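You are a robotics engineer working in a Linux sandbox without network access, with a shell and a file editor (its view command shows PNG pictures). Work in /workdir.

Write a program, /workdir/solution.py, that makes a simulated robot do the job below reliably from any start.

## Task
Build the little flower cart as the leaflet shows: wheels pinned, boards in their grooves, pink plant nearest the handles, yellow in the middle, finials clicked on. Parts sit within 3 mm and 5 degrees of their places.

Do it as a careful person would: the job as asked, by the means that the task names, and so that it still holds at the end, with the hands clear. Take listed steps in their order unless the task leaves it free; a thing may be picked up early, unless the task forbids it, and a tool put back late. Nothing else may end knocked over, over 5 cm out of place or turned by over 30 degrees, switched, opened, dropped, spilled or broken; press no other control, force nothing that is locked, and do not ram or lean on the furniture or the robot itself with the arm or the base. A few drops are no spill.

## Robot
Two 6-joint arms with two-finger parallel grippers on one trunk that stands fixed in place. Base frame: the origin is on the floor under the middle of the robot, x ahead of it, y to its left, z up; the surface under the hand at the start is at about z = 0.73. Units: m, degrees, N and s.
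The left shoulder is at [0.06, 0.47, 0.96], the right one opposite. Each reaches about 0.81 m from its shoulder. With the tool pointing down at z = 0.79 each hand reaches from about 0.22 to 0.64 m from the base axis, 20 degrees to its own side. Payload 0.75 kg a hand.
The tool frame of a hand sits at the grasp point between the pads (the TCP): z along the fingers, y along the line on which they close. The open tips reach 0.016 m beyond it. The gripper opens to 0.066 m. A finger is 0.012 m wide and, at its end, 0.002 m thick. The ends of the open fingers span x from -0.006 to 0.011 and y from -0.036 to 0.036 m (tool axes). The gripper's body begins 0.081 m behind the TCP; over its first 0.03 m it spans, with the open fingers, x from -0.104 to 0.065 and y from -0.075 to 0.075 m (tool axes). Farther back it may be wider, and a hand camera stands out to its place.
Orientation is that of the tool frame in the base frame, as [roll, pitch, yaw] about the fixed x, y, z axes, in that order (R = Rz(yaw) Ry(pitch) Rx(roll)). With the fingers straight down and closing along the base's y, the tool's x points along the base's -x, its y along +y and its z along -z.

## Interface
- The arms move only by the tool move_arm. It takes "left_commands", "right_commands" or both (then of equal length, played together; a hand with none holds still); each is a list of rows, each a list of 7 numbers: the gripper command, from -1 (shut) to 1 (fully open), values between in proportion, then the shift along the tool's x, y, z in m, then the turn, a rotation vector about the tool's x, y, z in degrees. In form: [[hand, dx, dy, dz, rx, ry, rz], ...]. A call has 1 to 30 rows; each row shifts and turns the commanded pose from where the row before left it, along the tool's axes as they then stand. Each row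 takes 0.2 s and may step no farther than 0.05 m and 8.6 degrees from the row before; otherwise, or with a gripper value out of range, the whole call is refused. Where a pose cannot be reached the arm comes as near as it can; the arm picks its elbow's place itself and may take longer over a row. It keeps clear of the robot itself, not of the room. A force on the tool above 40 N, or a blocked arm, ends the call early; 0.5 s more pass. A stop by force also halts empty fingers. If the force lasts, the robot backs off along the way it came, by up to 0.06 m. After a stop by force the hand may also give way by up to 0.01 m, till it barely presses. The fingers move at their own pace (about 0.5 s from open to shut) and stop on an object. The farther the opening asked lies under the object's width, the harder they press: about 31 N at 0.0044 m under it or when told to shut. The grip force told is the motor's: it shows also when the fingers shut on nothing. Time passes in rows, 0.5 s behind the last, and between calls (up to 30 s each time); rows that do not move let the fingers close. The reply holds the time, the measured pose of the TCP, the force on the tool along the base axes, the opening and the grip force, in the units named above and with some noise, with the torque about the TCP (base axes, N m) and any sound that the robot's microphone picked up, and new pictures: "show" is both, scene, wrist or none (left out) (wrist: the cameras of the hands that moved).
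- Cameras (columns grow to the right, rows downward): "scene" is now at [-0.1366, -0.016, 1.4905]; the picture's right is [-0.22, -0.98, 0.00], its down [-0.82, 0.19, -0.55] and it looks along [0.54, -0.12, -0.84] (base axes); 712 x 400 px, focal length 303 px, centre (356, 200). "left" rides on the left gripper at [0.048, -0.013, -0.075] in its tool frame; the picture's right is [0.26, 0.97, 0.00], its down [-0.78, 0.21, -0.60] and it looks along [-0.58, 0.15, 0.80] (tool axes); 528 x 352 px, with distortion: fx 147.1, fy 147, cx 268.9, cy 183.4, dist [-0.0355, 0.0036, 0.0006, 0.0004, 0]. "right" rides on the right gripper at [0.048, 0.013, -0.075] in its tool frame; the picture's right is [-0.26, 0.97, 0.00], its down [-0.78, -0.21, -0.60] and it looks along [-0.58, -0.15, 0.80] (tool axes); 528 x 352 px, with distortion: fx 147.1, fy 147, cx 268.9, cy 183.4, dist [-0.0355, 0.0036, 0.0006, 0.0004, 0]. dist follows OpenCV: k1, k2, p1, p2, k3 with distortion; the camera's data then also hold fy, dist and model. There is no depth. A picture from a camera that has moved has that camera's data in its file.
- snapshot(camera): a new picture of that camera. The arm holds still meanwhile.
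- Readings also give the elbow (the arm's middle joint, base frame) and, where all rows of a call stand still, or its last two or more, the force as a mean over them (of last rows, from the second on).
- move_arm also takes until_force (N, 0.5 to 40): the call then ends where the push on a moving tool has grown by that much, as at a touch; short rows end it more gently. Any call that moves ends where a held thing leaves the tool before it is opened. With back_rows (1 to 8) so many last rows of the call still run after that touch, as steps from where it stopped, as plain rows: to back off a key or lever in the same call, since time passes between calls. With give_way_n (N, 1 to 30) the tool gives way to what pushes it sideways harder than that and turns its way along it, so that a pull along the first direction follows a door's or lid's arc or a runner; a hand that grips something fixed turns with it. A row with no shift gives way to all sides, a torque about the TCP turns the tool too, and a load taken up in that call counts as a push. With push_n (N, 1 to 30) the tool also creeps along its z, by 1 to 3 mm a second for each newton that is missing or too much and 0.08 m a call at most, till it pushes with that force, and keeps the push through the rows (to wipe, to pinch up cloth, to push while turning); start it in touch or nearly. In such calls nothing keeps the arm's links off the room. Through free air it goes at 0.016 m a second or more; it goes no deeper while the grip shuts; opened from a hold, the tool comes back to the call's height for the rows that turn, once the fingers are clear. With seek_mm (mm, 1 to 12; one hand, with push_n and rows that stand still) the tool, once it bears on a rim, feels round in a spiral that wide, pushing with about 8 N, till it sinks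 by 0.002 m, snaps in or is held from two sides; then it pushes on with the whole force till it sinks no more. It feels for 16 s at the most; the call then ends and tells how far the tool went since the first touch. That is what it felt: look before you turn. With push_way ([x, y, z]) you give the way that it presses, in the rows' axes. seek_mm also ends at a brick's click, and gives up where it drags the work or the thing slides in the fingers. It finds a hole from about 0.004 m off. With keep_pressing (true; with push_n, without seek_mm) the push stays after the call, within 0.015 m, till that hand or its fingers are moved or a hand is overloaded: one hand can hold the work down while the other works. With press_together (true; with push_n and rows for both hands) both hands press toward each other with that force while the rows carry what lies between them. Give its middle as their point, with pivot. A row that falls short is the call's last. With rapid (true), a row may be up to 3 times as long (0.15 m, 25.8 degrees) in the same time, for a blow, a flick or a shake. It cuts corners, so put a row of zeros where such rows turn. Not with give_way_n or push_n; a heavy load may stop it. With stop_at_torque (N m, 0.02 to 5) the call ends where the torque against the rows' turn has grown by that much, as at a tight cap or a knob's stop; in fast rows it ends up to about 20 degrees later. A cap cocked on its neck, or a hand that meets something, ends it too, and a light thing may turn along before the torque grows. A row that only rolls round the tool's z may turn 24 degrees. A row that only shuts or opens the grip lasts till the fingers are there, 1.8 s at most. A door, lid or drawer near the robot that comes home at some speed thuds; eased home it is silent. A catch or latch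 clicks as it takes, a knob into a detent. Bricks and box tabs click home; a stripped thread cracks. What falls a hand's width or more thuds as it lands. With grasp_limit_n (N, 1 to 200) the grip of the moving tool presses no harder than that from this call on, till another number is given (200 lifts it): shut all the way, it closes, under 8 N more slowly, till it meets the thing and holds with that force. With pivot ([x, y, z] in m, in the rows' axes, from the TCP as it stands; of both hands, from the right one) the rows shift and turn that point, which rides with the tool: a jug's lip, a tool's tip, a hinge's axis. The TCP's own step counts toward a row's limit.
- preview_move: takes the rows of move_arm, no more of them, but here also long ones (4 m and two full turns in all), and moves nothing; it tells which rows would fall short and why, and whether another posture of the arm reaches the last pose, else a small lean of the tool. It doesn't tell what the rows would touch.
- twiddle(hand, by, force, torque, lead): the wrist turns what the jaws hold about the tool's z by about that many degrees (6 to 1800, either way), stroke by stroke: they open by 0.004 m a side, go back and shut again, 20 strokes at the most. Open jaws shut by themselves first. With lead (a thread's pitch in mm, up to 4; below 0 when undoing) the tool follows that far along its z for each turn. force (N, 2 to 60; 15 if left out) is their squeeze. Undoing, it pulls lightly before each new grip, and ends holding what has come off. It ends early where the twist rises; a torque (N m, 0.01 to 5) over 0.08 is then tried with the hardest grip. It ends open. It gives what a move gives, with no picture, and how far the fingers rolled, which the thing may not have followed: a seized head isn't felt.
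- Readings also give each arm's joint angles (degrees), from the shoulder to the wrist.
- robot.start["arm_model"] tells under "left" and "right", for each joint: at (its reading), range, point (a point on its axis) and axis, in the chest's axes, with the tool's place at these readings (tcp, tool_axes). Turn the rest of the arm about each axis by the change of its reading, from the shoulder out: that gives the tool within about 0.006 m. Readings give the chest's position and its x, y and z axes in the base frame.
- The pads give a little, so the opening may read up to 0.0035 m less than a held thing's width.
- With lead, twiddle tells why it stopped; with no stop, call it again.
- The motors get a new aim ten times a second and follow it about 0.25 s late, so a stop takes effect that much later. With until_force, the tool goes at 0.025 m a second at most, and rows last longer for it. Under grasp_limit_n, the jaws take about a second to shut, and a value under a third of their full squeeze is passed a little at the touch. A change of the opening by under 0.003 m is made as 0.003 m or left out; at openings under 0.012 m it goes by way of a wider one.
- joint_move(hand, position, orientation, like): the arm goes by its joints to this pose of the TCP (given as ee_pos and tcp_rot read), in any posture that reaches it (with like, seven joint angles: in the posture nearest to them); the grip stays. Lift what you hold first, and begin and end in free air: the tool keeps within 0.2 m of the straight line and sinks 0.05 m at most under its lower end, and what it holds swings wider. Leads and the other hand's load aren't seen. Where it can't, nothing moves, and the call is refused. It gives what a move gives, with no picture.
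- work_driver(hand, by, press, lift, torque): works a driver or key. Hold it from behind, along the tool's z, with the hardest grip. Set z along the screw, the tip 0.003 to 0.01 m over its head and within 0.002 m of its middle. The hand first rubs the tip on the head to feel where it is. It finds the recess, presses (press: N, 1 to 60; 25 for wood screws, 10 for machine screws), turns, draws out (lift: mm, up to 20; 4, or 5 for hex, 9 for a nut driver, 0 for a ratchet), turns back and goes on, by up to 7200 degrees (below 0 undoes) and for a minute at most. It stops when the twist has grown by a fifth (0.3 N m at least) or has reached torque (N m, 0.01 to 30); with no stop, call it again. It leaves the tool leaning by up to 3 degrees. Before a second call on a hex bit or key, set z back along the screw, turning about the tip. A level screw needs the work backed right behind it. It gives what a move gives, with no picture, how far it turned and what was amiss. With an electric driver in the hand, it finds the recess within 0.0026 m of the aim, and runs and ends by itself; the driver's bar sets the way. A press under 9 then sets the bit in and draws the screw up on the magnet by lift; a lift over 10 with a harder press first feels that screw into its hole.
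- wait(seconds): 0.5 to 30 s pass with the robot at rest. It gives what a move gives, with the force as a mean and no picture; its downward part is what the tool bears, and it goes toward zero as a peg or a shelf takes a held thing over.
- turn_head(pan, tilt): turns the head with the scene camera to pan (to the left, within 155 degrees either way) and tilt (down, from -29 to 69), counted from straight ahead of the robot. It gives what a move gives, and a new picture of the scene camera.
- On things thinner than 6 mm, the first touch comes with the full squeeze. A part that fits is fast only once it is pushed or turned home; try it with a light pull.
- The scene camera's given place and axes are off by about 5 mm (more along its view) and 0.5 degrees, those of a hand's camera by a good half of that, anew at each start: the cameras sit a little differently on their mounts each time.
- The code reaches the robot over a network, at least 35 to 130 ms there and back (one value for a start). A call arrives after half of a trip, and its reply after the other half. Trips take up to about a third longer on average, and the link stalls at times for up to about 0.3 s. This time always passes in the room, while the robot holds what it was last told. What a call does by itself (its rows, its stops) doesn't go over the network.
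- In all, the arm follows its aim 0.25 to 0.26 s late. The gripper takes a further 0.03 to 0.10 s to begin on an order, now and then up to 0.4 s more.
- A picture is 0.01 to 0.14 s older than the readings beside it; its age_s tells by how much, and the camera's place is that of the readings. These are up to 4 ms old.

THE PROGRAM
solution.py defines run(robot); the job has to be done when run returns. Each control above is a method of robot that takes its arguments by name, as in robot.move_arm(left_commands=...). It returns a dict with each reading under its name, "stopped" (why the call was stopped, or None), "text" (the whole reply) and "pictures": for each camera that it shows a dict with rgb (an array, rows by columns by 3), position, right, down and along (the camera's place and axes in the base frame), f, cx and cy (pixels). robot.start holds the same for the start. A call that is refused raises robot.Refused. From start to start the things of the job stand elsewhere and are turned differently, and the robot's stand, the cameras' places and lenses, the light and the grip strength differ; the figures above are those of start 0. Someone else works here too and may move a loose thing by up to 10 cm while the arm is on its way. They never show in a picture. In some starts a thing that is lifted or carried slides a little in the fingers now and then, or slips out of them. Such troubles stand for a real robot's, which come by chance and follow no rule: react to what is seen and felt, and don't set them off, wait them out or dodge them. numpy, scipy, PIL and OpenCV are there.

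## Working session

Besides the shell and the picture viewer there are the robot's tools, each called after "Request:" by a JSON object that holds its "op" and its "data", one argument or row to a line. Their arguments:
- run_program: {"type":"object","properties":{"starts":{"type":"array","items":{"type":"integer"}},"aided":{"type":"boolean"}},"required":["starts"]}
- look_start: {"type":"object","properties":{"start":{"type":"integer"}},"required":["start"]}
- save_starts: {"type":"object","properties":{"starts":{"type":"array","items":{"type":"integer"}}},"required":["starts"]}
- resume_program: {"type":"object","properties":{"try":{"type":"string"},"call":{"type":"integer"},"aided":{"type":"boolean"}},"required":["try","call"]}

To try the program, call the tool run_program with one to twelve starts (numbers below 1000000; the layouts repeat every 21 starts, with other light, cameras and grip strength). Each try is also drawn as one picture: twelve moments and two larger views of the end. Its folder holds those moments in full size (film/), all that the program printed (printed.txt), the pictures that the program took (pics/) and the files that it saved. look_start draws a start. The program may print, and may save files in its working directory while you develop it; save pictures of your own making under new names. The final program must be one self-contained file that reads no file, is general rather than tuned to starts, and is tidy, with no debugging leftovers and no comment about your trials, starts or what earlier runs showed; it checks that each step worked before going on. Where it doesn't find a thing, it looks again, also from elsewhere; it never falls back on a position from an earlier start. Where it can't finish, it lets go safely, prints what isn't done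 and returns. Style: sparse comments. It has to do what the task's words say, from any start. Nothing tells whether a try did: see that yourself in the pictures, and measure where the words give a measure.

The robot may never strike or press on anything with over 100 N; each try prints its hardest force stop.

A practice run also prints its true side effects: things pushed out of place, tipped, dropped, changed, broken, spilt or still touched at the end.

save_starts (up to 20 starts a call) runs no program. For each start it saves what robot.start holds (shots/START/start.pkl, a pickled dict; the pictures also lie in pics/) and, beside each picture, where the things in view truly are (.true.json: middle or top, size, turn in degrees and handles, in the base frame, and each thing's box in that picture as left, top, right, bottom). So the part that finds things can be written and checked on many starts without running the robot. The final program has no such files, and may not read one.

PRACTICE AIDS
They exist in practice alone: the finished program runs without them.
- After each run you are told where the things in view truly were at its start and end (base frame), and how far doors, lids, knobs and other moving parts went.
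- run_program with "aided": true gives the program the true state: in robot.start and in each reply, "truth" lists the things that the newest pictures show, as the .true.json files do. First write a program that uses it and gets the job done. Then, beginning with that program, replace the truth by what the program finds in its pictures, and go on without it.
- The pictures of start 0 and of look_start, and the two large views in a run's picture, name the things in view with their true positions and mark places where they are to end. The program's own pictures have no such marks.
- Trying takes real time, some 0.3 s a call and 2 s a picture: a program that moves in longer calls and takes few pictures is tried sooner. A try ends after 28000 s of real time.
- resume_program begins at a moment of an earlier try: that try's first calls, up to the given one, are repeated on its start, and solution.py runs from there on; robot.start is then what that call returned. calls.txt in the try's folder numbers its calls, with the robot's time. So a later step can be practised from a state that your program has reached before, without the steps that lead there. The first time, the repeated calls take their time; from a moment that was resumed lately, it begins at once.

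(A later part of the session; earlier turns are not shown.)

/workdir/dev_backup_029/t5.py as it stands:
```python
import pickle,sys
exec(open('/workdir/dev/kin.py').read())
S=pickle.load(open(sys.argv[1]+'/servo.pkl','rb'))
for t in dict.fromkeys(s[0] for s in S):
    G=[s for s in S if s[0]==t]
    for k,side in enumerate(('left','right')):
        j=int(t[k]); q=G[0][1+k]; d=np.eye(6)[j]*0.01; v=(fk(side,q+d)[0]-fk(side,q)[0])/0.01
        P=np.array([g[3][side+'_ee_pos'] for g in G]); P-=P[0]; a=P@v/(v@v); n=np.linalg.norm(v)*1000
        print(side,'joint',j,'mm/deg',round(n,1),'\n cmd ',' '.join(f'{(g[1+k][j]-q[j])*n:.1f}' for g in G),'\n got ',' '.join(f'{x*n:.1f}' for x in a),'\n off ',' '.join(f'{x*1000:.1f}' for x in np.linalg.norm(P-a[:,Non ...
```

```bash
cd /workdir && cat dev/build.py dev/wrap.py dev/off.py dev/dryall.py /tmp/d.py /tmp/t5.py dev/lg.sh dev/sm.py
```

```text
"""build.py [final] [last=N] [resume=RUN:STEP] [verbose=1] [hook=file] [states=1]"""
import sys,glob,pickle,base64,zlib
o=dict(a.split('=') if '=' in a else (a,1) for a in sys.argv[1:])
src=''.join(open(f).read() for f in sorted(glob.glob('/workdir/dev/[0-9][0-9]_*.py')))
if 'final' not in o:
    src+=open('/workdir/dev/wrap.py').read()+'\nLAST=%s; VERBOSE=%s; SAVE_STATES=%s; RESUME=HOOK=None\n'%(o.get('last',99),o.get('verbose',0),o.get('states',0))
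    if 'resume' in o:
        r,s=o['resume'].split(':'); f=glob.glob(f'/workdir/runs/{r}*/ck{int(s):02d}.pkl')[0]; b=open(f,'rb').read()
        print(f,'call',pickle.loads(b)[0]); src+='import base64,zlib\nRESUME=pickle.loads(zlib.decompress(base64.b64decode(%r)))\n'%base64.b64encode(zlib.compress(b))
    if 'hook' in o: src+=open(o['hook']).read()
compile(src,'solution.py','exec'); open('/workdir/solution.py','w').write(src)

# ======================================================================== development only
import pickle, time, os, sys, traceback, glob
from PIL import Image
class Spy:
    Refused = Exception
    def __init__(s, robot, n=0): s.robot, s.n, s.start, s.t, s.Refused, s.truth = robot, n, robot.start, 0, robot.Refused, {}
    def __getattr__(s, name):
        if name.startswith('__'): raise AttributeError(name)
        def call(**k):
            r = getattr(s.robot, name)(**k); s.n += 1; s.t = r.get('time', s.t)
            if name == 'snapshot' and r.get('truth'): spot(r['truth'])
            if r.get('stopped'): note('STOP', r['stopped'])
            snd = [l for l in r.get('text', '').split('\n') if 'sound' in l.lower() or 'heard' in l.lower() or 'microphone' in l.lower()]
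            if snd: note('SOUND', snd)
            return r
        return call
    def __getstate__(s): return {'n': s.n}
TRUTH = []; KNOWN = {}; JOB = [None]
def spot(truth):
    TRUTH.append((SPY.n, truth))
    for t in truth:
        if 'centre' not in t: continue
        c = np.array(t['centre']); old = KNOWN.setdefault(t['name'], [])
        if any(np.linalg.norm(c - o) < 0.006 for o in old): continue
        held = JOB[0] and any(a.load and np.linalg.norm(a.load.middle() - c) < 0.03 for a in JOB[0].arms)
        placed = JOB[0] and any(p.found() and np.linalg.norm(p.middle() - c) < 0.015 for p in JOB[0].parts + JOB[0].racks)
        if old and not held and not placed: note('TRUTH', t['name'], mm(c), t.get('yaw'))
        old.append(c)
SPY = None; T0 = time.process_time()
def note(*a): print('#%d %.0fs' % (SPY.n, SPY.t), *a, file=LOGF, flush=True)
def show(T): return '[%.1f %.1f %.1f | %.1f %.1f %.1f]' % (*T[:3, 3] * 1000, *Rotation.from_matrix(T[:3, :3]).as_euler('xyz', degrees=True))
def mm(v): return np.array2string(np.asarray(v) * 1000, precision=1, suppress_small=True, separator=',').replace(' ', '').replace('\n', '')
def traced(cls, name, after):
    f = getattr(cls, name)
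    @functools.wraps(f)
    def g(self, *a, **k):
        r = f(self, *a, **k); after(r, self, *a, **k); return r
    setattr(cls, name, g)
def before(cls, name, pre):
    f = getattr(cls, name)
    @functools.wraps(f)
    def g(self, *a, **k):
        pre(self, *a, **k); return f(self, *a, **k)
    setattr(cls, name, g)
CUR = {'sight': None}
def flush():
    s = CUR['sight']; CUR['sight'] = None
    if s is None: return
    print('  @%d %s:' % (s.n, s.camera.name), ' '.join(s.lines), file=LOGF, flush=True)
    sc = 2; im = cv2.resize(s.view.rgb.clip(0, 255).astype(np.uint8), None, fx=sc, fy=sc, interpolation=cv2.INTER_CUBIC)
    for uv, nn, res in s.Es:
        for k, (p, n) in enumerate(zip(uv, nn)):
            t = np.array([n[1], -n[0]]) * 0.5; a = ((p + 0.5 - t) * sc - 0.5) * 16; b = ((p + 0.5 + t) * sc - 0.5) * 16
            col = (0, 255, 255) if res is None else ((0, 255, 0) if abs(res[k]) < 0.5 else (255, 255, 0) if abs(res[k]) < 1.0 else (255, 0, 255))
            cv2.line(im, tuple(int(x) for x in a), tuple(int(x) for x in b), col, 1, cv2.LINE_AA, 4)
    Image.fromarray(im[::-1, ::-1] if s.camera.name != 'scene' else im).save('o%04d.jpg' % s.n, quality=88)
def new_sight(r, self, arm=None):
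    flush(); r.n, r.lines, r.Es = SPY.n, [], []; CUR['sight'] = r
    if SAVE_STATES: pickle.dump(pack(self), open('s%04d.pkl' % SPY.n, 'wb'))
FITS = []
traced(Fit, 'run', lambda r, f, *a: FITS.append(f))
before(Sight, 'fit', lambda s, *a, **k: FITS.clear())
def on_fit(found, s, *things, doubting=()):
    if not FITS or not hasattr(s, 'lines'): return
    f = FITS[-1]
    if len(FITS) > 1:
        took = f.good.any() and f.match > FITS[0].match + 0.05 + 2 / FITS[0].seen and f.score > 1.15 * FITS[0].score + 2
        s.lines.append('{%s %.2f>%.2f}' % ('BOLD' if took else 'no', FITS[0].match, f.match)); f = f if took else FITS[0]
    if things[0].name == 'finger': s.lines.append('f%.2f' % f.match)
    else:
        for k, t in enumerate(things):
            s.lines.append('%s%s %.2f/%.0f~%.1f' % ('' if f.good[k] else '!', t.name.replace(' rack', 'R').split()[0][:6], f.matches[k], f.edges.seen[k], 1000 * np.linalg.norm(f.y[6 * k + 6:6 * k + 9] - (carried(f.cam, f.bodies[f.wanted[k]][1]) @ f.y[:6])[:3])))
        s.lines.append(';')
    if f.seen > 2:
        uv = f.pixels(f.y)[0]
        for k in range(len(things)):
            m = f.edges.owner == k; s.Es.append((uv[m], f.edges.normal[m], np.where(f.like > 0.04, f.miss, 9)[m] if f.good[k] else None))
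traced(Eyes, 'sight', new_sight); traced(Sight, 'fit', on_fit)
traced(Sight, 'presence', lambda r, s, t: s.lines.append('(%s %.2f)' % (t.name.split()[0][:6], r)) if hasattr(s, 'lines') else 0)
before(Job, 'recover', lambda s: (flush(), note('RECOVER', LASTT[0])))
LASTT = ['']
def _t(s, m): Exception.__init__(s, m); LASTT[0] = m
Trouble.__init__ = _t
traced(Eyes, 'find', lambda r, s, part, *a, **k: note('find', part.name, r and show(part.pose())))
before(Job, 'take', lambda s, m: (flush(), note('TAKE', m.part.name, m.arm.side, 'cost %.1f g%d skew %d' % (m.cost, m.g, m.grasp.skew), show(m.part.pose()), 'tilt %.0f %.0f' % tuple(angle(x.tools[m.g, t][:3, 2], -EZ) for x, t in zip((m.source, m.target), m.picks)))))
traced(Arm, 'jaws', lambda r, a, gap, **k: note('gap %.1f' % (a.gap * 1000)) if gap == 0 else 0)
traced(Arm, 'glide', lambda r, a, T, *x, **k: note('glide', a.side[0], 'miss', mm(a.miss(T, PAD)), 'F', np.round(a.reply[a.side + '_ft_force']).astype(int).tolist()) if VERBOSE else 0)
traced(Fitting, 'measure', lambda r, s, t=False: (flush(), note('touch' if t else 'measure', mm(s.shifts - s.out * s.slot.depth), 'doubt %.2f' % (s.doubt() * 1000) if not t else '')))
traced(Fitting, 'release', lambda r, s: (flush(), note('RELEASED', s.slot.name, mm(s.shifts), show(s.part.T))))
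traced(Fitting, 'watch', lambda r, s: note('watch', len(s.cameras), '%.0f' % (1000 * np.linalg.norm(s.cameras[-1].camera.pose()[:3, 3] - s.part.middle()))))
traced(Arm, 'press', lambda r, a, q, n: note('press', a.side[0], n, mm(a.miss(a.tool(q), PAD)), a.reply[a.side + '_ft_force'], mm(a.gap)))
before(Part, 'level', lambda s: note('tipped', show(s.T)) if angle(s.T[:3, 2], EZ) > 0.7 else 0)
class Pack(pickle.Pickler):
    def persistent_id(s, o): return NAMES.get(id(o))
class Unpack(pickle.Unpickler):
    def persistent_load(s, k): return SHARED[k] if k != 'robot' else SPY
SHARED = {k: v for k, v in list(globals().items()) if isinstance(v, (Shape, type)) and getattr(v, '__module__', __name__) == Shape.__module__}
SHARED.update({'F%d' % i: v for i, v in enumerate(FINGERS)}); SHARED.update({'P' + k: v for k, v in PLANTS.items()}); SHARED.update({'K' + k: v for k, v in KINDS.items()})
SHARED.update({'G%s%d' % (k, i): g for k, v in KINDS.items() for i, g in enumerate(v.grasps)})
NAMES = {id(v): k for k, v in SHARED.items()}
def pack(job):
    import io
    def enc(o):
        if id(o) in NAMES: return ('@', NAMES[id(o)])
        if o is SPY: return ('@', 'robot')
        if isinstance(o, View): return ('@', 'view', o.f, o.c, o.dist, o.size)
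        if isinstance(o, Kind): return ('@', 'none')
        if type(o).__name__ in SHARED and not isinstance(o, type):
            if id(o) not in objs:
                objs[id(o)] = None; objs[id(o)] = (type(o).__name__, {k: enc(v) for k, v in vars(o).items() if k not in ('reply',)})
            return ('@', 'obj', id(o))
        if isinstance(o, list): return [enc(x) for x in o]
        if isinstance(o, dict): return {k: enc(v) for k, v in o.items()}
        return o
    objs = {}; root = enc(job); return root, objs
def unpack(data):
    SHARED.setdefault("Gmissing", None)
    root, objs = data; made = {k: object.__new__(SHARED[v[0]]) for k, v in objs.items()}
    def dec(o):
        if isinstance(o, tuple) and len(o) > 1 and isinstance(o[0], str) and o[0] == '@':
            if o[1] == 'obj': return made[o[2]]
            if o[1] == 'view': v = object.__new__(View); v.f, v.c, v.dist, v.size = o[2:]; return v
            return SPY if o[1] == 'robot' else None if o[1] == 'none' else SHARED.get(o[1])
        if isinstance(o, list): return [dec(x) for x in o]
        if isinstance(o, dict): return {k: dec(v) for k, v in o.items()}
        return o
    for k, v in objs.items(): made[k].__dict__.update(dec(v[1]))
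    for o in made.values():
        if type(o).__name__ == 'Part' and o.kind is None: o.kind = KINDS[o.name]
    return dec(root)
def upgrade(job):
    new = leaflet_steps()
    for a, b in zip(new, job.slots): a.part, a.fast = b.part, b.fast
    for p in job.parts + job.racks: p.__dict__.setdefault('last_seen', None)
    job.slots = new; d = job.__dict__; d.setdefault('checked', False); d.setdefault('surveyed', job.cart.found())
    d.setdefault('station', job.cart.pose() if job.cart.found() and job.cart.T[0, 3] < 0.39 else None)
class Enough(BaseException): pass
def step_index(job):
    words, action = next(job.undone(), ('', None))
    if action is None: return 19
    if isinstance(action, functools.partial): return 2 + job.slots.index(action.args[0])
    return {'survey': 0, 'bring_cart': 1, 'click_finials': 17, 'check': 18}[action.__name__]
DONE = set()
def on_step(job, *a):
    i = step_index(job); flush()
    if i not in DONE:
        DONE.add(i); note('STEP', i, 'cpu %.0f' % (time.process_time() - T0))
        if SAVE_CK: pickle.dump((SPY.n, i, pack(job)), open('ck%02d.pkl' % i, 'wb'))
    if i > LAST: raise Enough()
SAVE_CK = True
for name in ('survey', 'bring_cart', 'fill', 'click_finials', 'check'): before(Job, name, on_step)
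traced(Eyes, 'sits', lambda r, s, p, *a: (flush(), note('SITS', p.name, r)))
real_run = run
def run(robot):
    global SPY, LOGF, Job
    LOGF = open('log.txt', 'w'); SPY = Spy(robot, RESUME[0] if RESUME else 0)
    if RESUME:
        job = unpack(RESUME[2]); upgrade(job)
        if HOOK: HOOK(job)
    else: job = Job(SPY)
    JOB[0] = job; Job = lambda robot: job
    try:
        real_run(SPY); flush(); note('END', step_index(job), [(s.name[:4], mm(offset(s.T, inv(job.cart.pose()) @ s.part.pose())[:3])) for s in job.slots if s.filled() and job.cart.found()])
    except Enough: print('ended at step', step_index(job))
    except Exception:
        flush(); note(traceback.format_exc()); print('failed', traceback.format_exc()[-200:])
    pickle.dump(TRUTH, open('truth.pkl', 'wb'))
"""offline dry run: perfect servo, perfect vision"""
exec(open('/workdir/dev/lib.py').read())
exec(open('/workdir/dev/wrap.py').read())
LAST=99; VERBOSE=0; SAVE_STATES=0; RESUME=HOOK=None; SAVE_CK=False; LOGF=sys.stdout
class Fake:
    Refused=Exception
    def __init__(s,n):
        s.start=pickle.load(open(f'/workdir/shots/{n}/start.pkl','rb')); s.r={k:v for k,v in s.start.items() if k!='pictures'}; s.r['stopped']=None; s.job=None; s.r['text']=''
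    def set(s,side,T):
        a=[x for x in s.job.arms if x.side==side][0]; q=solve(a.shoulder,T)
        s.r[side+'_ee_pos']=T[:3,3]; s.r[side+'_tcp_rot']=Rotation.from_matrix(T[:3,:3]).as_euler('xyz',degrees=True); s.r[side+'_joint angles']=np.insert(q*a.signs,2,0)
    def sync(s,job):
        s.job=job
        for a in job.arms: s.set(a.side,chain(a.shoulder,a.q)[2]); s.r[a.side+'_finger_gap']=a.gap; a.reply=s.r
    def out(s,dt): s.r['time']+=dt; return dict(s.r)
    def joint_move(s,hand,position,orientation,like):
        s.set(hand,pose(position,Rotation.from_euler('xyz',orientation,degrees=True).as_matrix())); return s.out(0.9)
    def move_arm(s,**k):
        for side in ('left','right'):
            rows=k.get(side+'_commands'); T=told_pose(s.r,side)
            if rows is None: continue
            for r in rows: T=T@pose(r[1:4],turn(np.array(r[4:])*DEG))
            s.set(side,T); g=(rows[-1][0]+1)*0.033
            s.r[side+'_finger_gap']=g if g>0 else s.width; n=len(rows)
        return s.out(0.7+0.2*n)
    def wait(s,seconds): return s.out(seconds)
    def turn_head(s,**k): return s.out(1)
    def snapshot(s,camera): return {'pictures':s.start['pictures']}
def dry():
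    Servo.lag=lambda s,q,w: np.zeros(6); Servo.learn=lambda *a: None
    def fit(s,*things,doubting=()):
        f=s.trace(*things); found=[t for t,n in zip(things,f.edges.seen) if n>5]
        if found: s.world.correct(f.J,f.noise,f.y,f.foreseen())
        s.found+=found; return found
    Sight.fit=fit; Sight.presence=lambda s,t: 0.6
    def find(s,part,sight,near=None): part.inspected=True; return True
    Eyes.find=find; Eyes.glance=lambda s: None
    def click(s): s.slots[-1].fast=s.slots[-2].fast=True
    f=Job.click_finials
    def cf(s):
        try: f(s)
        except Trouble as e:
            if 'clicked' not in str(e): raise
        click(s)
    cf.__name__='click_finials'; Job.click_finials=cf
    before(Job,'take',lambda s,m: setattr(SPY.robot,'width',m.grasp.width))
    global flush
    def flush():
        s=CUR['sight']; CUR['sight']=None
        if s is not None and VERBOSE: print('  @%d %s:'%(s.n,s.camera.name),' '.join(s.lines))
def checkpoint(run,step):
    global SPY
    SPY=Spy(Fake(0)); job=unpack(pickle.load(open(glob.glob(f'/workdir/runs/{run}*/ck{step:02d}.pkl')[0],'rb'))[2]); upgrade(job); SPY.robot.sync(job); return job
import re,ast
def layout(s):
    L=[]
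    for f in glob.glob(f'/workdir/shots/{s}/pics/*.true.json')+glob.glob(f'/workdir/shots/{s}/*.true.json'):
        d=json.load(open(f)); L+=d if isinstance(d,list) else d.get('things',[])
    if s<10:
        for x in pickle.load(open(f'/workdir/runs/011_start{s}/log.pkl','rb')):
            for r in x:
                if isinstance(r,dict) and r.get('truth'): L+=r['truth']
    U=[]
    for t in L:
        if 'centre' in t and not any(u['name']==t['name'] and np.linalg.norm(np.subtract(u['centre'],t['centre']))<0.02 for u in U): U.append(t)
    return U
def from_truth(s):
    global SPY
    SPY=Spy(Fake(s)); job=Job(SPY); SPY.robot.sync(job); L=layout(s); get=lambda n:[t for t in L if t['name']==n]
    flat=lambda t:pose((*t['centre'][:2],TABLE),rz(t['yaw'])); sg=sigmas((1,1,0.1),(0.05,0.05,0.3)); miss=[]
    job.canopy.set(None,flat(get('striped canopy')[0]),sg); job.cart.set(None,flat(get('cart chassis')[0])@pose((0.02,0,0)),sg)
    for p,c in zip(job.parts[2:5],PLANTS): p.set(None,flat(get(c+' potted plant')[0]),sg)
    F=get('ball finial')
    for p,t in zip(job.parts[5:7],F+[dict(centre=[0.6,0.5-0.1*i,0.739],yaw=50) for i in range(2)]): p.set(None,pose(t['centre'],rz(t['yaw']+180)@ry(81)),sg)
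    W=get('wheel rack'); B=get('board rack'); wh=get('cart wheel'); po=get('canopy pole'); sb=get('side board'); tb=get('tail board')
    if W: T=flat(W[0])
    elif len(wh)==2: T=pose((*np.mean([t['centre'][:2] for t in wh],0),TABLE),rz(wh[0]['yaw']))@pose((0.045,0,0))
    elif len(po)==2: T=pose((*np.mean([t['centre'][:2] for t in po],0),TABLE),rz(po[0]['yaw']))@pose((-0.065,0,0))
    else: T=pose((0.58,-0.27,TABLE),rz(-88)); miss.append('W')
    job.racks[0].set(None,T,sg)
    if B: T=flat(B[0])
    elif tb: T=flat(tb[0])@pose((0,-0.05,0))
    elif len(sb)==2: T=pose((*np.mean([t['centre'][:2] for t in sb],0),TABLE),rz(sb[0]['yaw']))@pose((0,0.025,0))
    else: T=pose((0.47,0.31,TABLE),rz(-88)); miss.append('B')
    job.racks[1].set(None,T,sg)
    lying=[t for t in get('linch pin') if t['centre'][2]<0.745]; pins=[p for p in job.parts if p.name=='linch pin']
    for p,t in zip(pins,lying): p.set(None,pose(t['centre'],rz(t['yaw'])@ry(90))@pose((0,0,0.0015)),sg)
    for p in job.parts+job.racks: p.inspected=True
    job.surveyed=True
    for a in job.arms:
        a.stands_at(pose(a.shoulder*(1,1.17,1)+(0.24,0,0.09),ry(180)))
        job.world.reset(a.k_offsets,np.eye(6)*(0.15*DEG)**2); job.world.reset(a.camera.k,np.diag(sigmas(0.4,0.15)**2))
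    SPY.robot.sync(job); job.info='W %s lying %d finials %d %s'%(show(job.racks[0].T),len(lying),len(F),miss); return job
def picture(run,n):
    """the picture behind overlay number n"""
    d=glob.glob(f'/workdir/runs/{run}*')[0]
    os_=sorted(int(f[-8:-4]) for f in glob.glob(d+'/o*.jpg')); ps=sorted(glob.glob(d+'/pics/*.png'),key=lambda f:int(os.path.basename(f).split('_')[0]))
    calls=[l.split() for l in open(d+'/calls.txt')]; snaps=[int(c[0]) for c in calls if c[-1]=='snapshot']
    k=len(snaps)-snaps.index(n); return load(ps[-k])
def sight_at(job,run,n,gap=None):
    v=picture(run,n); name=v.path.split('_')[-1][:-4]
    if name=='scene': s=Sight(job.world,job.head,v)
    else:
        a=job.arms[name=='right']; a.stands_at(v.told@inv(a.mount))
        if gap is not None:
            a.gap=gap
            for sg,f in zip((-1,1),a.fingers): f.T=pose((0,sg*gap/2,0))
        s=Sight(job.world,a.camera,v)
    s.lines=[]; s.Es=[]; s.n=n; return s

def look_at(job,run,n,*parts,gap=0.066):
    s=sight_at(job,run,n,gap); job.sight=lambda arm=None: s; SPY.n=n; CUR['sight']=s
    if s.camera is not job.head: job.look(s.camera.parent,*parts)
    return s
exec(open('/workdir/dev/off.py').read())
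import io,warnings; warnings.simplefilter('ignore')
dry(); V='-v' in sys.argv
for s in [int(a) for a in sys.argv[1:] if a.isdigit()]:
    job=from_truth(s); LOGF=io.StringIO(); t0=time.time(); err=''; cpu=[]
    while True:
        words,step=next(job.undone(),(0,None))
        if not step: break
        t=time.time()
        try: step()
        except Trouble as e: err='FAILED %s: %s'%(words,e); break
        cpu.append(round(time.time()-t))
    L=LOGF.getvalue().split('\n'); takes=[]
    for l in L:
        m=re.search(r'TAKE (.*) (left|right) cost (\S+) g\d+ skew (\S+) .* tilt (\d+) (\d+)',l)
        if m: takes.append('%s:%s%s(%s/%s)'%(m[1][:3],m[2][0],m[3],m[5],m[6]))
        m=re.search(r'watch (\d) (\d+)',l)
        if m: takes[-1]+='w'+(m[2] if m[1]=='2' else '!!')
    print(s,err,'calls',SPY.n,'cpu',cpu,'\n   ',' '.join(takes),flush=True)
    if V: print('\n'.join(l for l in L if 'measure' not in l and 'touch' not in l))
exec(open('/workdir/dev/off.py').read())
import io,warnings; warnings.simplefilter('ignore')
dry(); s=int(sys.argv[1]); job=from_truth(s); LOGF=io.StringIO()
def who(room,q,balls):
    _,pl,T=chain(room.arm.shoulder,q); P=np.r_[put(T,balls[:,:3]),np.linspace(pl[2],pl[3],8)]; r=np.r_[balls[:,3],np.full(8,.05)]
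    g=[(gaps([b],P,r).min(),NAMES.get(id(b[0]),'?'),gaps([b],P,r).argmin()) for b in room.bodies]; g.sort()
    return [(round(a*1000),n,mm(balls[i,:3]) if i<len(balls) else 'fore') for a,n,i in g[:2]],round((P[:,2]-r).min()*1000-730)
f=Room.route
def route(s,goal,balls,*a):
    r=f(s,goal,balls,*a)
    if r is None: print('NO ROUTE',s.arm.side,s.arm.posture().round(),show(s.arm.pose()),who(s,s.arm.posture(),balls),'->',goal.round(),show(s.arm.tool(goal)),who(s,goal,balls))
    return r
Room.route=route
try:
    while True:
        i=step_index(job); words,step=next(job.undone(),(0,None))
        if not step: break
        step()
except Trouble as e:
    print(s,i,e,'cart',show(job.cart.pose())); print(''.join(traceback.format_tb(e.__traceback__)[1:5:2]))
    if 'get at' in str(e):
        slot=job.slots[i-2]
        for p in job.parts:
            if p.name==slot.name and not p.rides_on(job.cart):
                print([(t.name[:7],mm(t.pose()[:2,3]),round(heading(t.pose()[:3,0]))) for t in job.loose()+[job.leaflet] if np.linalg.norm(t.pose()[:3,3]-p.middle())<0.25])
                for site in job.source(p),job.slot_site(p,slot):
                    m=cheapest(job.arms,[(0,[(site,site)])]); print(show(site.T),m and (m[0].arm.side,m[0].cost,m[0].g))
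exec(open('/workdir/dev/off.py').read())
import warnings; warnings.simplefilter('ignore')
def who(room,q,balls):
    _,pl,T=chain(room.arm.shoulder,q); P=np.r_[put(T,balls[:,:3]),np.linspace(pl[2],pl[3],8)]; r=np.r_[balls[:,3],np.full(8,.05)]
    g=[(gaps([b],P,r).min(),NAMES.get(id(b[0]),'?'),gaps([b],P,r).argmin()) for b in room.bodies]+[((P[:,2]-r).min()-TABLE,'table',(P[:,2]-r).argmin())]; g.sort()
    a,n,i=g[0]; return round(a*1000,1),n,mm(balls[i,:3]) if i<len(balls) else 'fore'
def why(job,p):
    site=job.source(p); out=[]
    for a in job.arms:
        c=site.cost(a)
        for g,t in zip(*np.nonzero(c<np.inf)):
            gr=p.kind.grasps[g]; at=a.postures(site.stops[0,g,t]); out.append((who(Room(a,[p],[(p.shape,site.T)],True),at,hand_beads(gr.opening)),a.side,int(g),int(t),round(c[g,t],1),round(angle(site.tools[g,t][:3,2],-EZ))))
    print(p.name,show(p.pose()),len(out)); [print('  ',o) for o in sorted(out,reverse=True)[:4]]
job=from_truth(5); job.canopy.T=None; why(job,job.parts[5])
for s,far in ((9,(663,-218)),(16,(693,-229))):
    job=from_truth(s); print(show(job.racks[0].T))
    for p in job.parts:
        if p.name=='wheel': p.T=None
    why(job,[p for p in job.parts if p.name=='linch pin' and p.parent is None and p.T[0,3]>0.6][0])
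#!/bin/bash
# lg.sh RUN from to
awk -v a=$2 -v b=$3 '{ if (match($0,/^ *[#@][0-9]+/)) { n=substr($0,RSTART,RLENGTH); gsub(/[ #@]/,"",n); n+=0 } if (n>=a && n<=b) print }' /workdir/runs/$1*/log.txt | cut -c1-${4:-200}
"""sm.py RUN : compact summary"""
import sys,glob,re
for pat in sys.argv[1:]:
  for d in sorted(glob.glob(f'/workdir/runs/{pat}*')):
    try: L=open(d+'/log.txt').read().split('\n')
    except OSError: continue
    out=''
    for l in L:
        m=re.match(r'#(\d+) \S+ (\S+) ?(.*)',l)
        if not m: continue
        n,k,r=m.groups()
        if k=='STEP': out+=' |%s@%s'%(r.split()[0],n)
        elif k=='TAKE': x=re.match(r'(.*) (left|right) cost (\S+) .* tilt (\d+) (\d+)',r); out+=' %s:%s%s'%(x[1][:4],x[2][0],x[3])
        elif k=='touch': out+='.'
        elif k=='watch': out+='w' if r[0]=='2' else '-'
        elif k=='tipped': out+='t'
        elif k=='SOUND': out+='<%s>'%r[9:-2]
        elif k in('RECOVER','STOP','TRUTH','END','Traceback','NOTE'): out+='\n   %s@%s %s\n  '%(k,n,r[:110])
        elif k=='find' and 'False' in r: out+=' ?'+r[:4]
        elif k=='RELEASED':
            v=max(abs(float(x)) for x in re.findall(r'-?\d+\.\d*',r.split(']]')[0]))
            if v>1.2: out+='(%.1f)'%v
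    print(d.split('/')[-1],re.sub(r'\n  \n','\n',out).rstrip())
```

```bash
cd /workdir && python dev/build.py && ls runs | tail -5
```

```text
027_start1
028_start1
029_start0
029_start2
029_start4
```

Request:
{"op": "run_program", "data": {
  "starts": [22,2,27,7,11,13],
  "aided": true
}}

```text
start 22: the program ran to its end; ended at 5387 s after 2904 calls; force stops 0; side effects: none; picture: runs/030_start22/film.png
truly, at the start (base frame, m): cart chassis middle [0.512, 0.028, 0.777], turned -90.0 degrees; side board middle [0.473, 0.294, 0.755], turned -88.0 degrees; side board middle [0.523, 0.296, 0.755], turned -88.0 degrees; tail board middle [0.573, 0.298, 0.755], turned -88.0 degrees; cart wheel middle [0.606, -0.206, 0.782], turned -112.0 degrees; canopy pole middle [0.565, -0.308, 0.813], turned -112.0 degrees; cart wheel middle [0.662, -0.228, 0.782], turned -112.0 degrees; canopy pole middle [0.621, -0.33, 0.813], turned -112.0 degrees; striped canopy middle [0.67, 0.185, 0.754], turned -90.0 degrees; pink potted plant middle [0.362, -0.104, 0.766], turned 44.0 degrees; yellow potted plant middle [0.32, -0.336, 0.766], turned 90.0 degrees; purple potted plant middle [0.324, -0.193, 0.766], turned -1.0 degrees; ball finial middle [0.388, 0.384, 0.739], turned 123.0 degrees; drip pan middle [0.45, -0.845, 0.736], turned -90.0 degrees; candelabra foot middle [0.505, -0.715, 0.789], turned -90.0 degrees; drip pan middle [0.45, -0.927, 0.736], turned -90.0 degrees
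truly, at the end (base frame, m): cart chassis middle [0.35, 0.024, 0.777], turned -89.0 degrees; side board middle [0.309, 0.003, 0.805], turned -89.0 degrees; side board middle [0.393, 0.005, 0.805], turned -89.0 degrees; cart wheel middle [0.29, -0.038, 0.768], turned -89.0 degrees; canopy pole middle [0.354, -0.106, 0.863], turned -81.0 degrees; cart wheel middle [0.413, -0.035, 0.768], turned -89.0 degrees; linch pin middle [0.433, -0.034, 0.774], turned 59.0 degrees; striped canopy middle [0.351, 0.004, 0.907], turned -89.0 degrees; pink potted plant middle [0.349, 0.056, 0.822], turned -10.0 degrees; yellow potted plant middle [0.35, 0.003, 0.822], turned 121.0 degrees; purple potted plant middle [0.352, -0.049, 0.822], turned 6.0 degrees; ball finial middle [0.349, 0.113, 0.944], turned 103.0 degrees; ball finial middle [0.354, -0.106, 0.944], turned 133.0 degrees; flower dish middle [0.475, -0.55, 0.738], turned -90.0 degrees; leaflet middle [0.422, 0.791, 0.863], turned -180.0 degrees; column sleeve middle [0.545, -0.435, 0.757], turned -90.0 degrees
Trouble with the last check: a purple plant has come off
Trouble with fitting a purple plant: the purple plant is not to be seen
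Trouble with fitting a purple plant: the purple plant is not to be seen
Trouble with fitting a purple plant: the purple plant is not to be seen
Trouble with fitting a purple plant: the purple plant is not to be seen
Trouble with fitting a purple plant: the purple plant is not to be seen
Trouble with fitting a purple plant: the purple plant is not to be seen
Trouble with fitting a purple plant: the purple plant is not to be seen
Trouble with fitting a purple plant: the purple plant is not to be seen
Trouble with fitting a purple plant: the purple plant is not to be seen
Trouble with fitting a purple plant: the purple plant is not to be seen
Trouble with fitting a purple plant: the purple plant is not to be seen
Trouble with fitting a purple plant: the purple plant is not to be seen
Not done: fitting a purple plant, the last check

start 2: the program ran to its end; ended at 766 s after 553 calls; force stops 0; side effects: cart tailgate is still touched; picture: runs/030_start2/film.png
truly, at the start (base frame, m): cart chassis middle [0.48, 0.059, 0.777], turned -83.0 degrees; side board middle [0.376, 0.36, 0.755], turned -99.0 degrees; side board middle [0.425, 0.353, 0.755], turned -99.0 degrees; tail board middle [0.475, 0.346, 0.755], turned -99.0 degrees; cart wheel middle [0.564, -0.249, 0.782], turned -86.0 degrees; canopy pole middle [0.572, -0.358, 0.813], turned -86.0 degrees; cart wheel middle [0.624, -0.245, 0.782], turned -86.0 degrees; canopy pole middle [0.631, -0.354, 0.813], turned -86.0 degrees; striped canopy middle [0.67, 0.185, 0.754], turned -90.0 degrees; pink potted plant middle [0.411, -0.171, 0.766], turned 176.0 degrees; yellow potted plant middle [0.44, -0.373, 0.766], turned 97.0 degrees; purple potted plant middle [0.228, -0.233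, 0.766], turned -97.0 degrees; wheel rack middle [0.597, -0.292, 0.743], turned -86.0 degrees; board rack middle [0.425, 0.353, 0.739], turned -99.0 degrees
truly, at the end (base frame, m): cart chassis middle [0.35, 0.022, 0.777], turned -91.0 degrees; side board middle [0.376, 0.36, 0.755], turned -99.0 degrees; side board middle [0.425, 0.353, 0.755], turned -99.0 degrees; tail board middle [0.352, 0.095, 0.844], turned -1.0 degrees; cart wheel middle [0.287, -0.037, 0.768], turned -91.0 degrees; canopy pole middle [0.575, -0.357, 0.813], turned -88.0 degrees; cart wheel middle [0.41, -0.04, 0.769], turned -91.0 degrees; linch pin middle [0.429, -0.041, 0.774], turned 90.0 degrees; canopy pole middle [0.635, -0.354, 0.813], turned -88.0 degrees; striped canopy middle [0.67, 0.185, 0.754], turned -90.0 degrees; pink potted plant middle [0.335, -0.261, 0.766], turned 176.0 degrees; yellow potted plant middle [0.44, -0.373, 0.766], turned 97.0 degrees; purple potted plant middle [0.228, -0.233, 0.766], turned -97.0 degrees; board rack middle [0.425, 0.353, 0.739], turned -99.0 degrees; flower dish middle [0.475, -0.55, 0.738], turned -90.0 degrees; column sleeve middle [0.545, -0.435, 0.757], turned -90.0 degrees
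Trouble with fitting a wheel: right arm: it found no way there; nothing moved
Trouble with fitting a tail board: left arm: it found no way there; nothing moved
Trouble with fitting a tail board: left arm: it found no way there; nothing moved
Trouble with fitting a tail board: left arm: it found no way there; nothing moved
Trouble with fitting a tail board: left arm: it found no way there; nothing moved
Trouble with fitting a tail board: left arm: it found no way there; nothing moved
Trouble with fitting a tail board: left arm: it found no way there; nothing moved
Trouble with fitting a tail board: left arm: it found no way there; nothing moved
Trouble with fitting a tail board: left arm: it found no way there; nothing moved
Trouble with fitting a tail board: left arm: it found no way there; nothing moved
Trouble with fitting a tail board: left arm: it found no way there; nothing moved
Trouble with fitting a tail board: left arm: it found no way there; nothing moved
Trouble with fitting a tail board: left arm: it found no way there; nothing moved
Not done: fitting a tail board, fitting a side board, fitting a side board, fitting a pink plant, fitting a yellow plant, fitting a purple plant, fitting a pole, fitting a pole, fitting a canopy, fitting a finial, fitting a finial, clicking the finials on, the last check

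start 27: the program ran to its end; ended at 2590 s after 1999 calls; force stops 0; side effects: none; picture: runs/030_start27/film.png
truly, at the start (base frame, m): cart chassis middle [0.434, 0.073, 0.777], turned -90.0 degrees; side board middle [0.371, 0.382, 0.755], turned -127.0 degrees; side board middle [0.411, 0.352, 0.755], turned -127.0 degrees; tail board middle [0.451, 0.322, 0.755], turned -127.0 degrees; cart wheel middle [0.587, -0.212, 0.782], turned -73.0 degrees; canopy pole middle [0.619, -0.318, 0.813], turned -73.0 degrees; cart wheel middle [0.645, -0.195, 0.782], turned -73.0 degrees; canopy pole middle [0.676, -0.3, 0.813], turned -73.0 degrees; striped canopy middle [0.648, 0.175, 0.754], turned -87.0 degrees; pink potted plant middle [0.416, -0.116, 0.766], turned 127.0 degrees; yellow potted plant middle [0.373, -0.379, 0.766], turned -90.0 degrees; purple potted plant middle [0.257, -0.159, 0.766], turned -69.0 degrees; ball finial middle [0.65, 0.489, 0.739], turned 151.0 degrees; ball finial middle [0.559, -0.089, 0.739], turned 37.0 degrees; board rack middle [0.411, 0.352, 0.739], turned -127.0 degrees
truly, at the end (base frame, m): cart chassis middle [0.351, 0.025, 0.777], turned -89.0 degrees; side board middle [0.309, 0.004, 0.805], turned 91.0 degrees; side board middle [0.394, 0.005, 0.805], turned 91.0 degrees; tail board middle [0.35, 0.094, 0.805], turned -179.0 degrees; cart wheel middle [0.291, -0.036, 0.769], turned -89.0 degrees; linch pin middle [0.271, -0.036, 0.774], turned -49.0 degrees; canopy pole middle [0.353, -0.105, 0.863], turned -41.0 degrees; cart wheel middle [0.414, -0.034, 0.768], turned -89.0 degrees; linch pin middle [0.433, -0.034, 0.774], turned 92.0 degrees; striped canopy middle [0.352,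 0.004, 0.907], turned -89.0 degrees; pink potted plant middle [0.35, 0.057, 0.822], turned 67.0 degrees; yellow potted plant middle [0.352, 0.005, 0.822], turned -49.0 degrees; purple potted plant middle [0.353, -0.048, 0.822], turned -79.0 degrees; ball finial middle [0.354, -0.105, 0.944], turned 149.0 degrees; ball finial middle [0.351, 0.113, 0.944], turned -161.0 degrees; flower dish middle [0.475, -0.55, 0.738], turned -90.0 degrees
Trouble with fitting a pole: right arm: it found no way there; nothing moved
Trouble with fitting a pole: right arm: it found no way there; nothing moved
Trouble with fitting a pole: right arm: it found no way there; nothing moved
Trouble with fitting a pole: right arm: it found no way there; nothing moved
Trouble with fitting a pole: right arm: it found no way there; nothing moved
Trouble with fitting a pole: right arm: it found no way there; nothing moved
Trouble with fitting a pole: right arm: it found no way there; nothing moved
Trouble with fitting a pole: right arm: it found no way there; nothing moved
The flower cart is built.

start 7: the program ran to its end; ended at 6292 s after 3176 calls; force stops 0; side effects: none; picture: runs/030_start7/film.png
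truly, at the start (base frame, m): cart chassis middle [0.503, 0.069, 0.777], turned -91.0 degrees; side board middle [0.336, 0.399, 0.755], turned -102.0 degrees; side board middle [0.385, 0.389, 0.755], turned -102.0 degrees; tail board middle [0.434, 0.379, 0.755], turned -102.0 degrees; cart wheel middle [0.528, -0.178, 0.782], turned -57.0 degrees; canopy pole middle [0.587, -0.271, 0.813], turned -57.0 degrees; cart wheel middle [0.578, -0.146, 0.782], turned -57.0 degrees; canopy pole middle [0.638, -0.238, 0.813], turned -57.0 degrees; striped canopy middle [0.67, 0.235, 0.754], turned -90.0 degrees; pink potted plant middle [0.336, 0.017, 0.766], turned -122.0 degrees; yellow potted plant middle [0.321, -0.238, 0.766], turned -143.0 degrees; purple potted plant middle [0.326, -0.137, 0.766], turned -34.0 degrees; ball finial middle [0.438, 0.532, 0.739], turned -175.0 degrees; ball finial middle [0.64, 0.389, 0.739], turned -147.0 degrees; board rack middle [0.385, 0.389, 0.739], turned -102.0 degrees; wheel rack middle [0.577, -0.2, 0.743], turned -57.0 degrees
truly, at the end (base frame, m): cart chassis middle [0.35, 0.021, 0.777], turned -90.0 degrees; side board middle [0.393, 0.0, 0.805], turned -90.0 degrees; side board middle [0.309, 0.0, 0.805], turned -90.0 degrees; tail board middle [0.35, 0.09, 0.805], turned 0.0 degrees; cart wheel middle [0.289, -0.04, 0.768], turned 90.0 degrees; canopy pole middle [0.351, -0.109, 0.863], turned -26.0 degrees; cart wheel middle [0.412, -0.04, 0.769], turned 90.0 degrees; linch pin middle [0.431, -0.04, 0.774], turned 91.0 degrees; striped canopy middle [0.35, 0.0, 0.907], turned -90.0 degrees; pink potted plant middle [0.35, 0.053, 0.822], turned -111.0 degrees; yellow potted plant middle [0.351, 0.0, 0.822],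 turned -124.0 degrees; purple potted plant middle [0.351, -0.053, 0.822], turned -21.0 degrees; ball finial middle [0.35, 0.11, 0.944], turned 105.0 degrees; ball finial middle [0.351, -0.109, 0.944], turned 135.0 degrees; board rack middle [0.385, 0.389, 0.739], turned -102.0 degrees; flower dish middle [0.475, -0.5, 0.738], turned -90.0 degrees
Trouble with the last check: a purple plant has come off
Trouble with fitting a purple plant: the purple plant is not to be seen
Trouble with fitting a purple plant: the purple plant is not to be seen
Trouble with fitting a purple plant: the purple plant is not to be seen
Trouble with fitting a purple plant: the purple plant is not to be seen
Trouble with fitting a purple plant: the purple plant is not to be seen
Trouble with fitting a purple plant: the purple plant is not to be seen
Trouble with fitting a purple plant: the purple plant is not to be seen
Trouble with fitting a purple plant: the purple plant is not to be seen
Trouble with fitting a purple plant: the purple plant is not to be seen
Trouble with fitting a purple plant: the purple plant is not to be seen
Trouble with fitting a purple plant: the purple plant is not to be seen
Trouble with fitting a purple plant: the purple plant is not to be seen
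Not done: fitting a purple plant, the last check

start 11: the program ran to its end; ended at 5499 s after 3021 calls; force stops 0; side effects: none; picture: runs/030_start11/film.png
truly, at the start (base frame, m): cart chassis middle [0.509, 0.03, 0.777], turned -89.0 degrees; side board middle [0.471, 0.286, 0.755], turned -82.0 degrees; side board middle [0.52, 0.293, 0.755], turned -82.0 degrees; tail board middle [0.57, 0.3, 0.755], turned -82.0 degrees; cart wheel middle [0.558, -0.206, 0.782], turned -87.0 degrees; linch pin middle [0.478, -0.161, 0.736], turned -179.0 degrees; canopy pole middle [0.565, -0.315, 0.813], turned -87.0 degrees; cart wheel middle [0.618, -0.202, 0.782], turned -87.0 degrees; linch pin middle [0.622, -0.262, 0.756], turned -87.0 degrees; canopy pole middle [0.625, -0.312, 0.813], turned -87.0 degrees; striped canopy middle [0.67, 0.185, 0.754], turned -90.0 degrees; pink potted plant middle [0.361, 0.029, 0.766], turned -98.0 degrees; yellow potted plant middle [0.381, -0.165, 0.766], turned 118.0 degrees; purple potted plant middle [0.421, -0.374, 0.766], turned -39.0 degrees; ball finial middle [0.343, 0.25, 0.739], turned -165.0 degrees; board rack middle [0.52, 0.293, 0.739], turned -82.0 degrees
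truly, at the end (base frame, m): cart chassis middle [0.349, 0.019, 0.777], turned -90.0 degrees; side board middle [0.307, -0.001, 0.805], turned -90.0 degrees; side board middle [0.391, -0.002, 0.805], turned -90.0 degrees; tail board middle [0.35, 0.088, 0.805], turned 0.0 degrees; cart wheel middle [0.288, -0.041, 0.768], turned -90.0 degrees; linch pin middle [0.43, -0.042, 0.774], turned 165.0 degrees; canopy pole middle [0.349, -0.111, 0.863], turned -52.0 degrees; cart wheel middle [0.411, -0.042, 0.768], turned -90.0 degrees; striped canopy middle [0.349, -0.002, 0.907], turned -90.0 degrees; pink potted plant middle [0.35, 0.052, 0.822], turned -107.0 degrees; yellow potted plant middle [0.349, -0.001, 0.822], turned 137.0 degrees; purple potted plant middle [0.349, -0.054, 0.822], turned -6.0 degrees; ball finial middle [0.35, 0.108, 0.944], turned 104.0 degrees; ball finial middle [0.349, -0.111, 0.944], turned 86.0 degrees; flower dish middle [0.475, -0.55, 0.738], turned -90.0 degrees; leaflet middle [0.423, 0.791, 0.863], turned 180.0 degrees
solution.py:2285: UserWarning: Gimbal lock detected. Setting third angle to zero since it is not possible to uniquely determine all angles.
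  pre(self, *a, **k); return f(self, *a, **k)
Trouble with the last check: a purple plant has come off
Trouble with fitting a purple plant: the purple plant is not to be seen
Trouble with fitting a purple plant: the purple plant is not to be seen
Trouble with fitting a purple plant: the purple plant is not to be seen
Trouble with fitting a purple plant: the purple plant is not to be seen
Trouble with fitting a purple plant: the purple plant is not to be seen
Trouble with fitting a purple plant: the purple plant is not to be seen
Trouble with fitting a purple plant: the purple plant is not to be seen
Trouble with fitting a purple plant: the purple plant is not to be seen
Trouble with fitting a purple plant: the purple plant is not to be seen
Trouble with fitting a purple plant: the purple plant is not to be seen
Trouble with fitting a purple plant: the purple plant is not to be seen
Trouble with fitting a purple plant: the purple plant is not to be seen
Not done: fitting a purple plant, the last check

start 13: the program ran to its end; ended at 2210 s after 1688 calls; force stops 0; side effects: none; picture: runs/030_start13/film.png
truly, at the start (base frame, m): cart chassis middle [0.507, 0.027, 0.777], turned -93.0 degrees; side board middle [0.413, 0.337, 0.755], turned -84.0 degrees; side board middle [0.463, 0.343, 0.755], turned -84.0 degrees; tail board middle [0.513, 0.348, 0.755], turned -84.0 degrees; cart wheel middle [0.551, -0.244, 0.782], turned -91.0 degrees; linch pin middle [0.479, -0.224, 0.736], turned 42.0 degrees; canopy pole middle [0.55, -0.354, 0.813], turned -91.0 degrees; cart wheel middle [0.611, -0.244, 0.782], turned -91.0 degrees; canopy pole middle [0.61, -0.354, 0.813], turned -91.0 degrees; striped canopy middle [0.67, 0.185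, 0.754], turned -90.0 degrees; pink potted plant middle [0.336, -0.142, 0.766], turned 46.0 degrees; yellow potted plant middle [0.387, -0.298, 0.766], turned -12.0 degrees; purple potted plant middle [0.401, -0.214, 0.766], turned -178.0 degrees; ball finial middle [0.383, 0.114, 0.739], turned -83.0 degrees; wheel rack middle [0.58, -0.289, 0.743], turned -91.0 degrees; column sleeve middle [0.545, -0.435, 0.757], turned -90.0 degrees
truly, at the end (base frame, m): cart chassis middle [0.351, 0.025, 0.777], turned -90.0 degrees; side board middle [0.309, 0.004, 0.805], turned -90.0 degrees; side board middle [0.393, 0.004, 0.805], turned -90.0 degrees; cart wheel middle [0.289, -0.036, 0.768], turned -90.0 degrees; linch pin middle [0.432, -0.036, 0.774], turned -96.0 degrees; canopy pole middle [0.35, -0.105, 0.863], turned -51.0 degrees; cart wheel middle [0.412, -0.037, 0.768], turned -90.0 degrees; linch pin middle [0.27, -0.036, 0.774], turned -34.0 degrees; striped canopy middle [0.351, 0.004, 0.907], turned -90.0 degrees; pink potted plant middle [0.351, 0.057, 0.822], turned 108.0 degrees; yellow potted plant middle [0.351, 0.004, 0.822], turned 22.0 degrees; purple potted plant middle [0.35, -0.05, 0.822], turned -159.0 degrees; ball finial middle [0.351, 0.113, 0.944], turned -164.0 degrees; ball finial middle [0.35, -0.105, 0.944], turned 165.0 degrees; flower dish middle [0.475, -0.55, 0.738], turned -90.0 degrees; leaflet middle [0.423, 0.791, 0.863], turned 180.0 degrees
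Trouble with bringing the chassis within reach: left arm: stopped (left hand): the held thing left the tool; the commanded pose is now the measured one
Trouble with fitting a wheel: right arm: it found no way there; nothing moved
solution.py:2285: UserWarning: Gimbal lock detected. Setting third angle to zero since it is not possible to uniquely determine all angles.
  pre(self, *a, **k); return f(self, *a, **k)
The flower cart is built.
```

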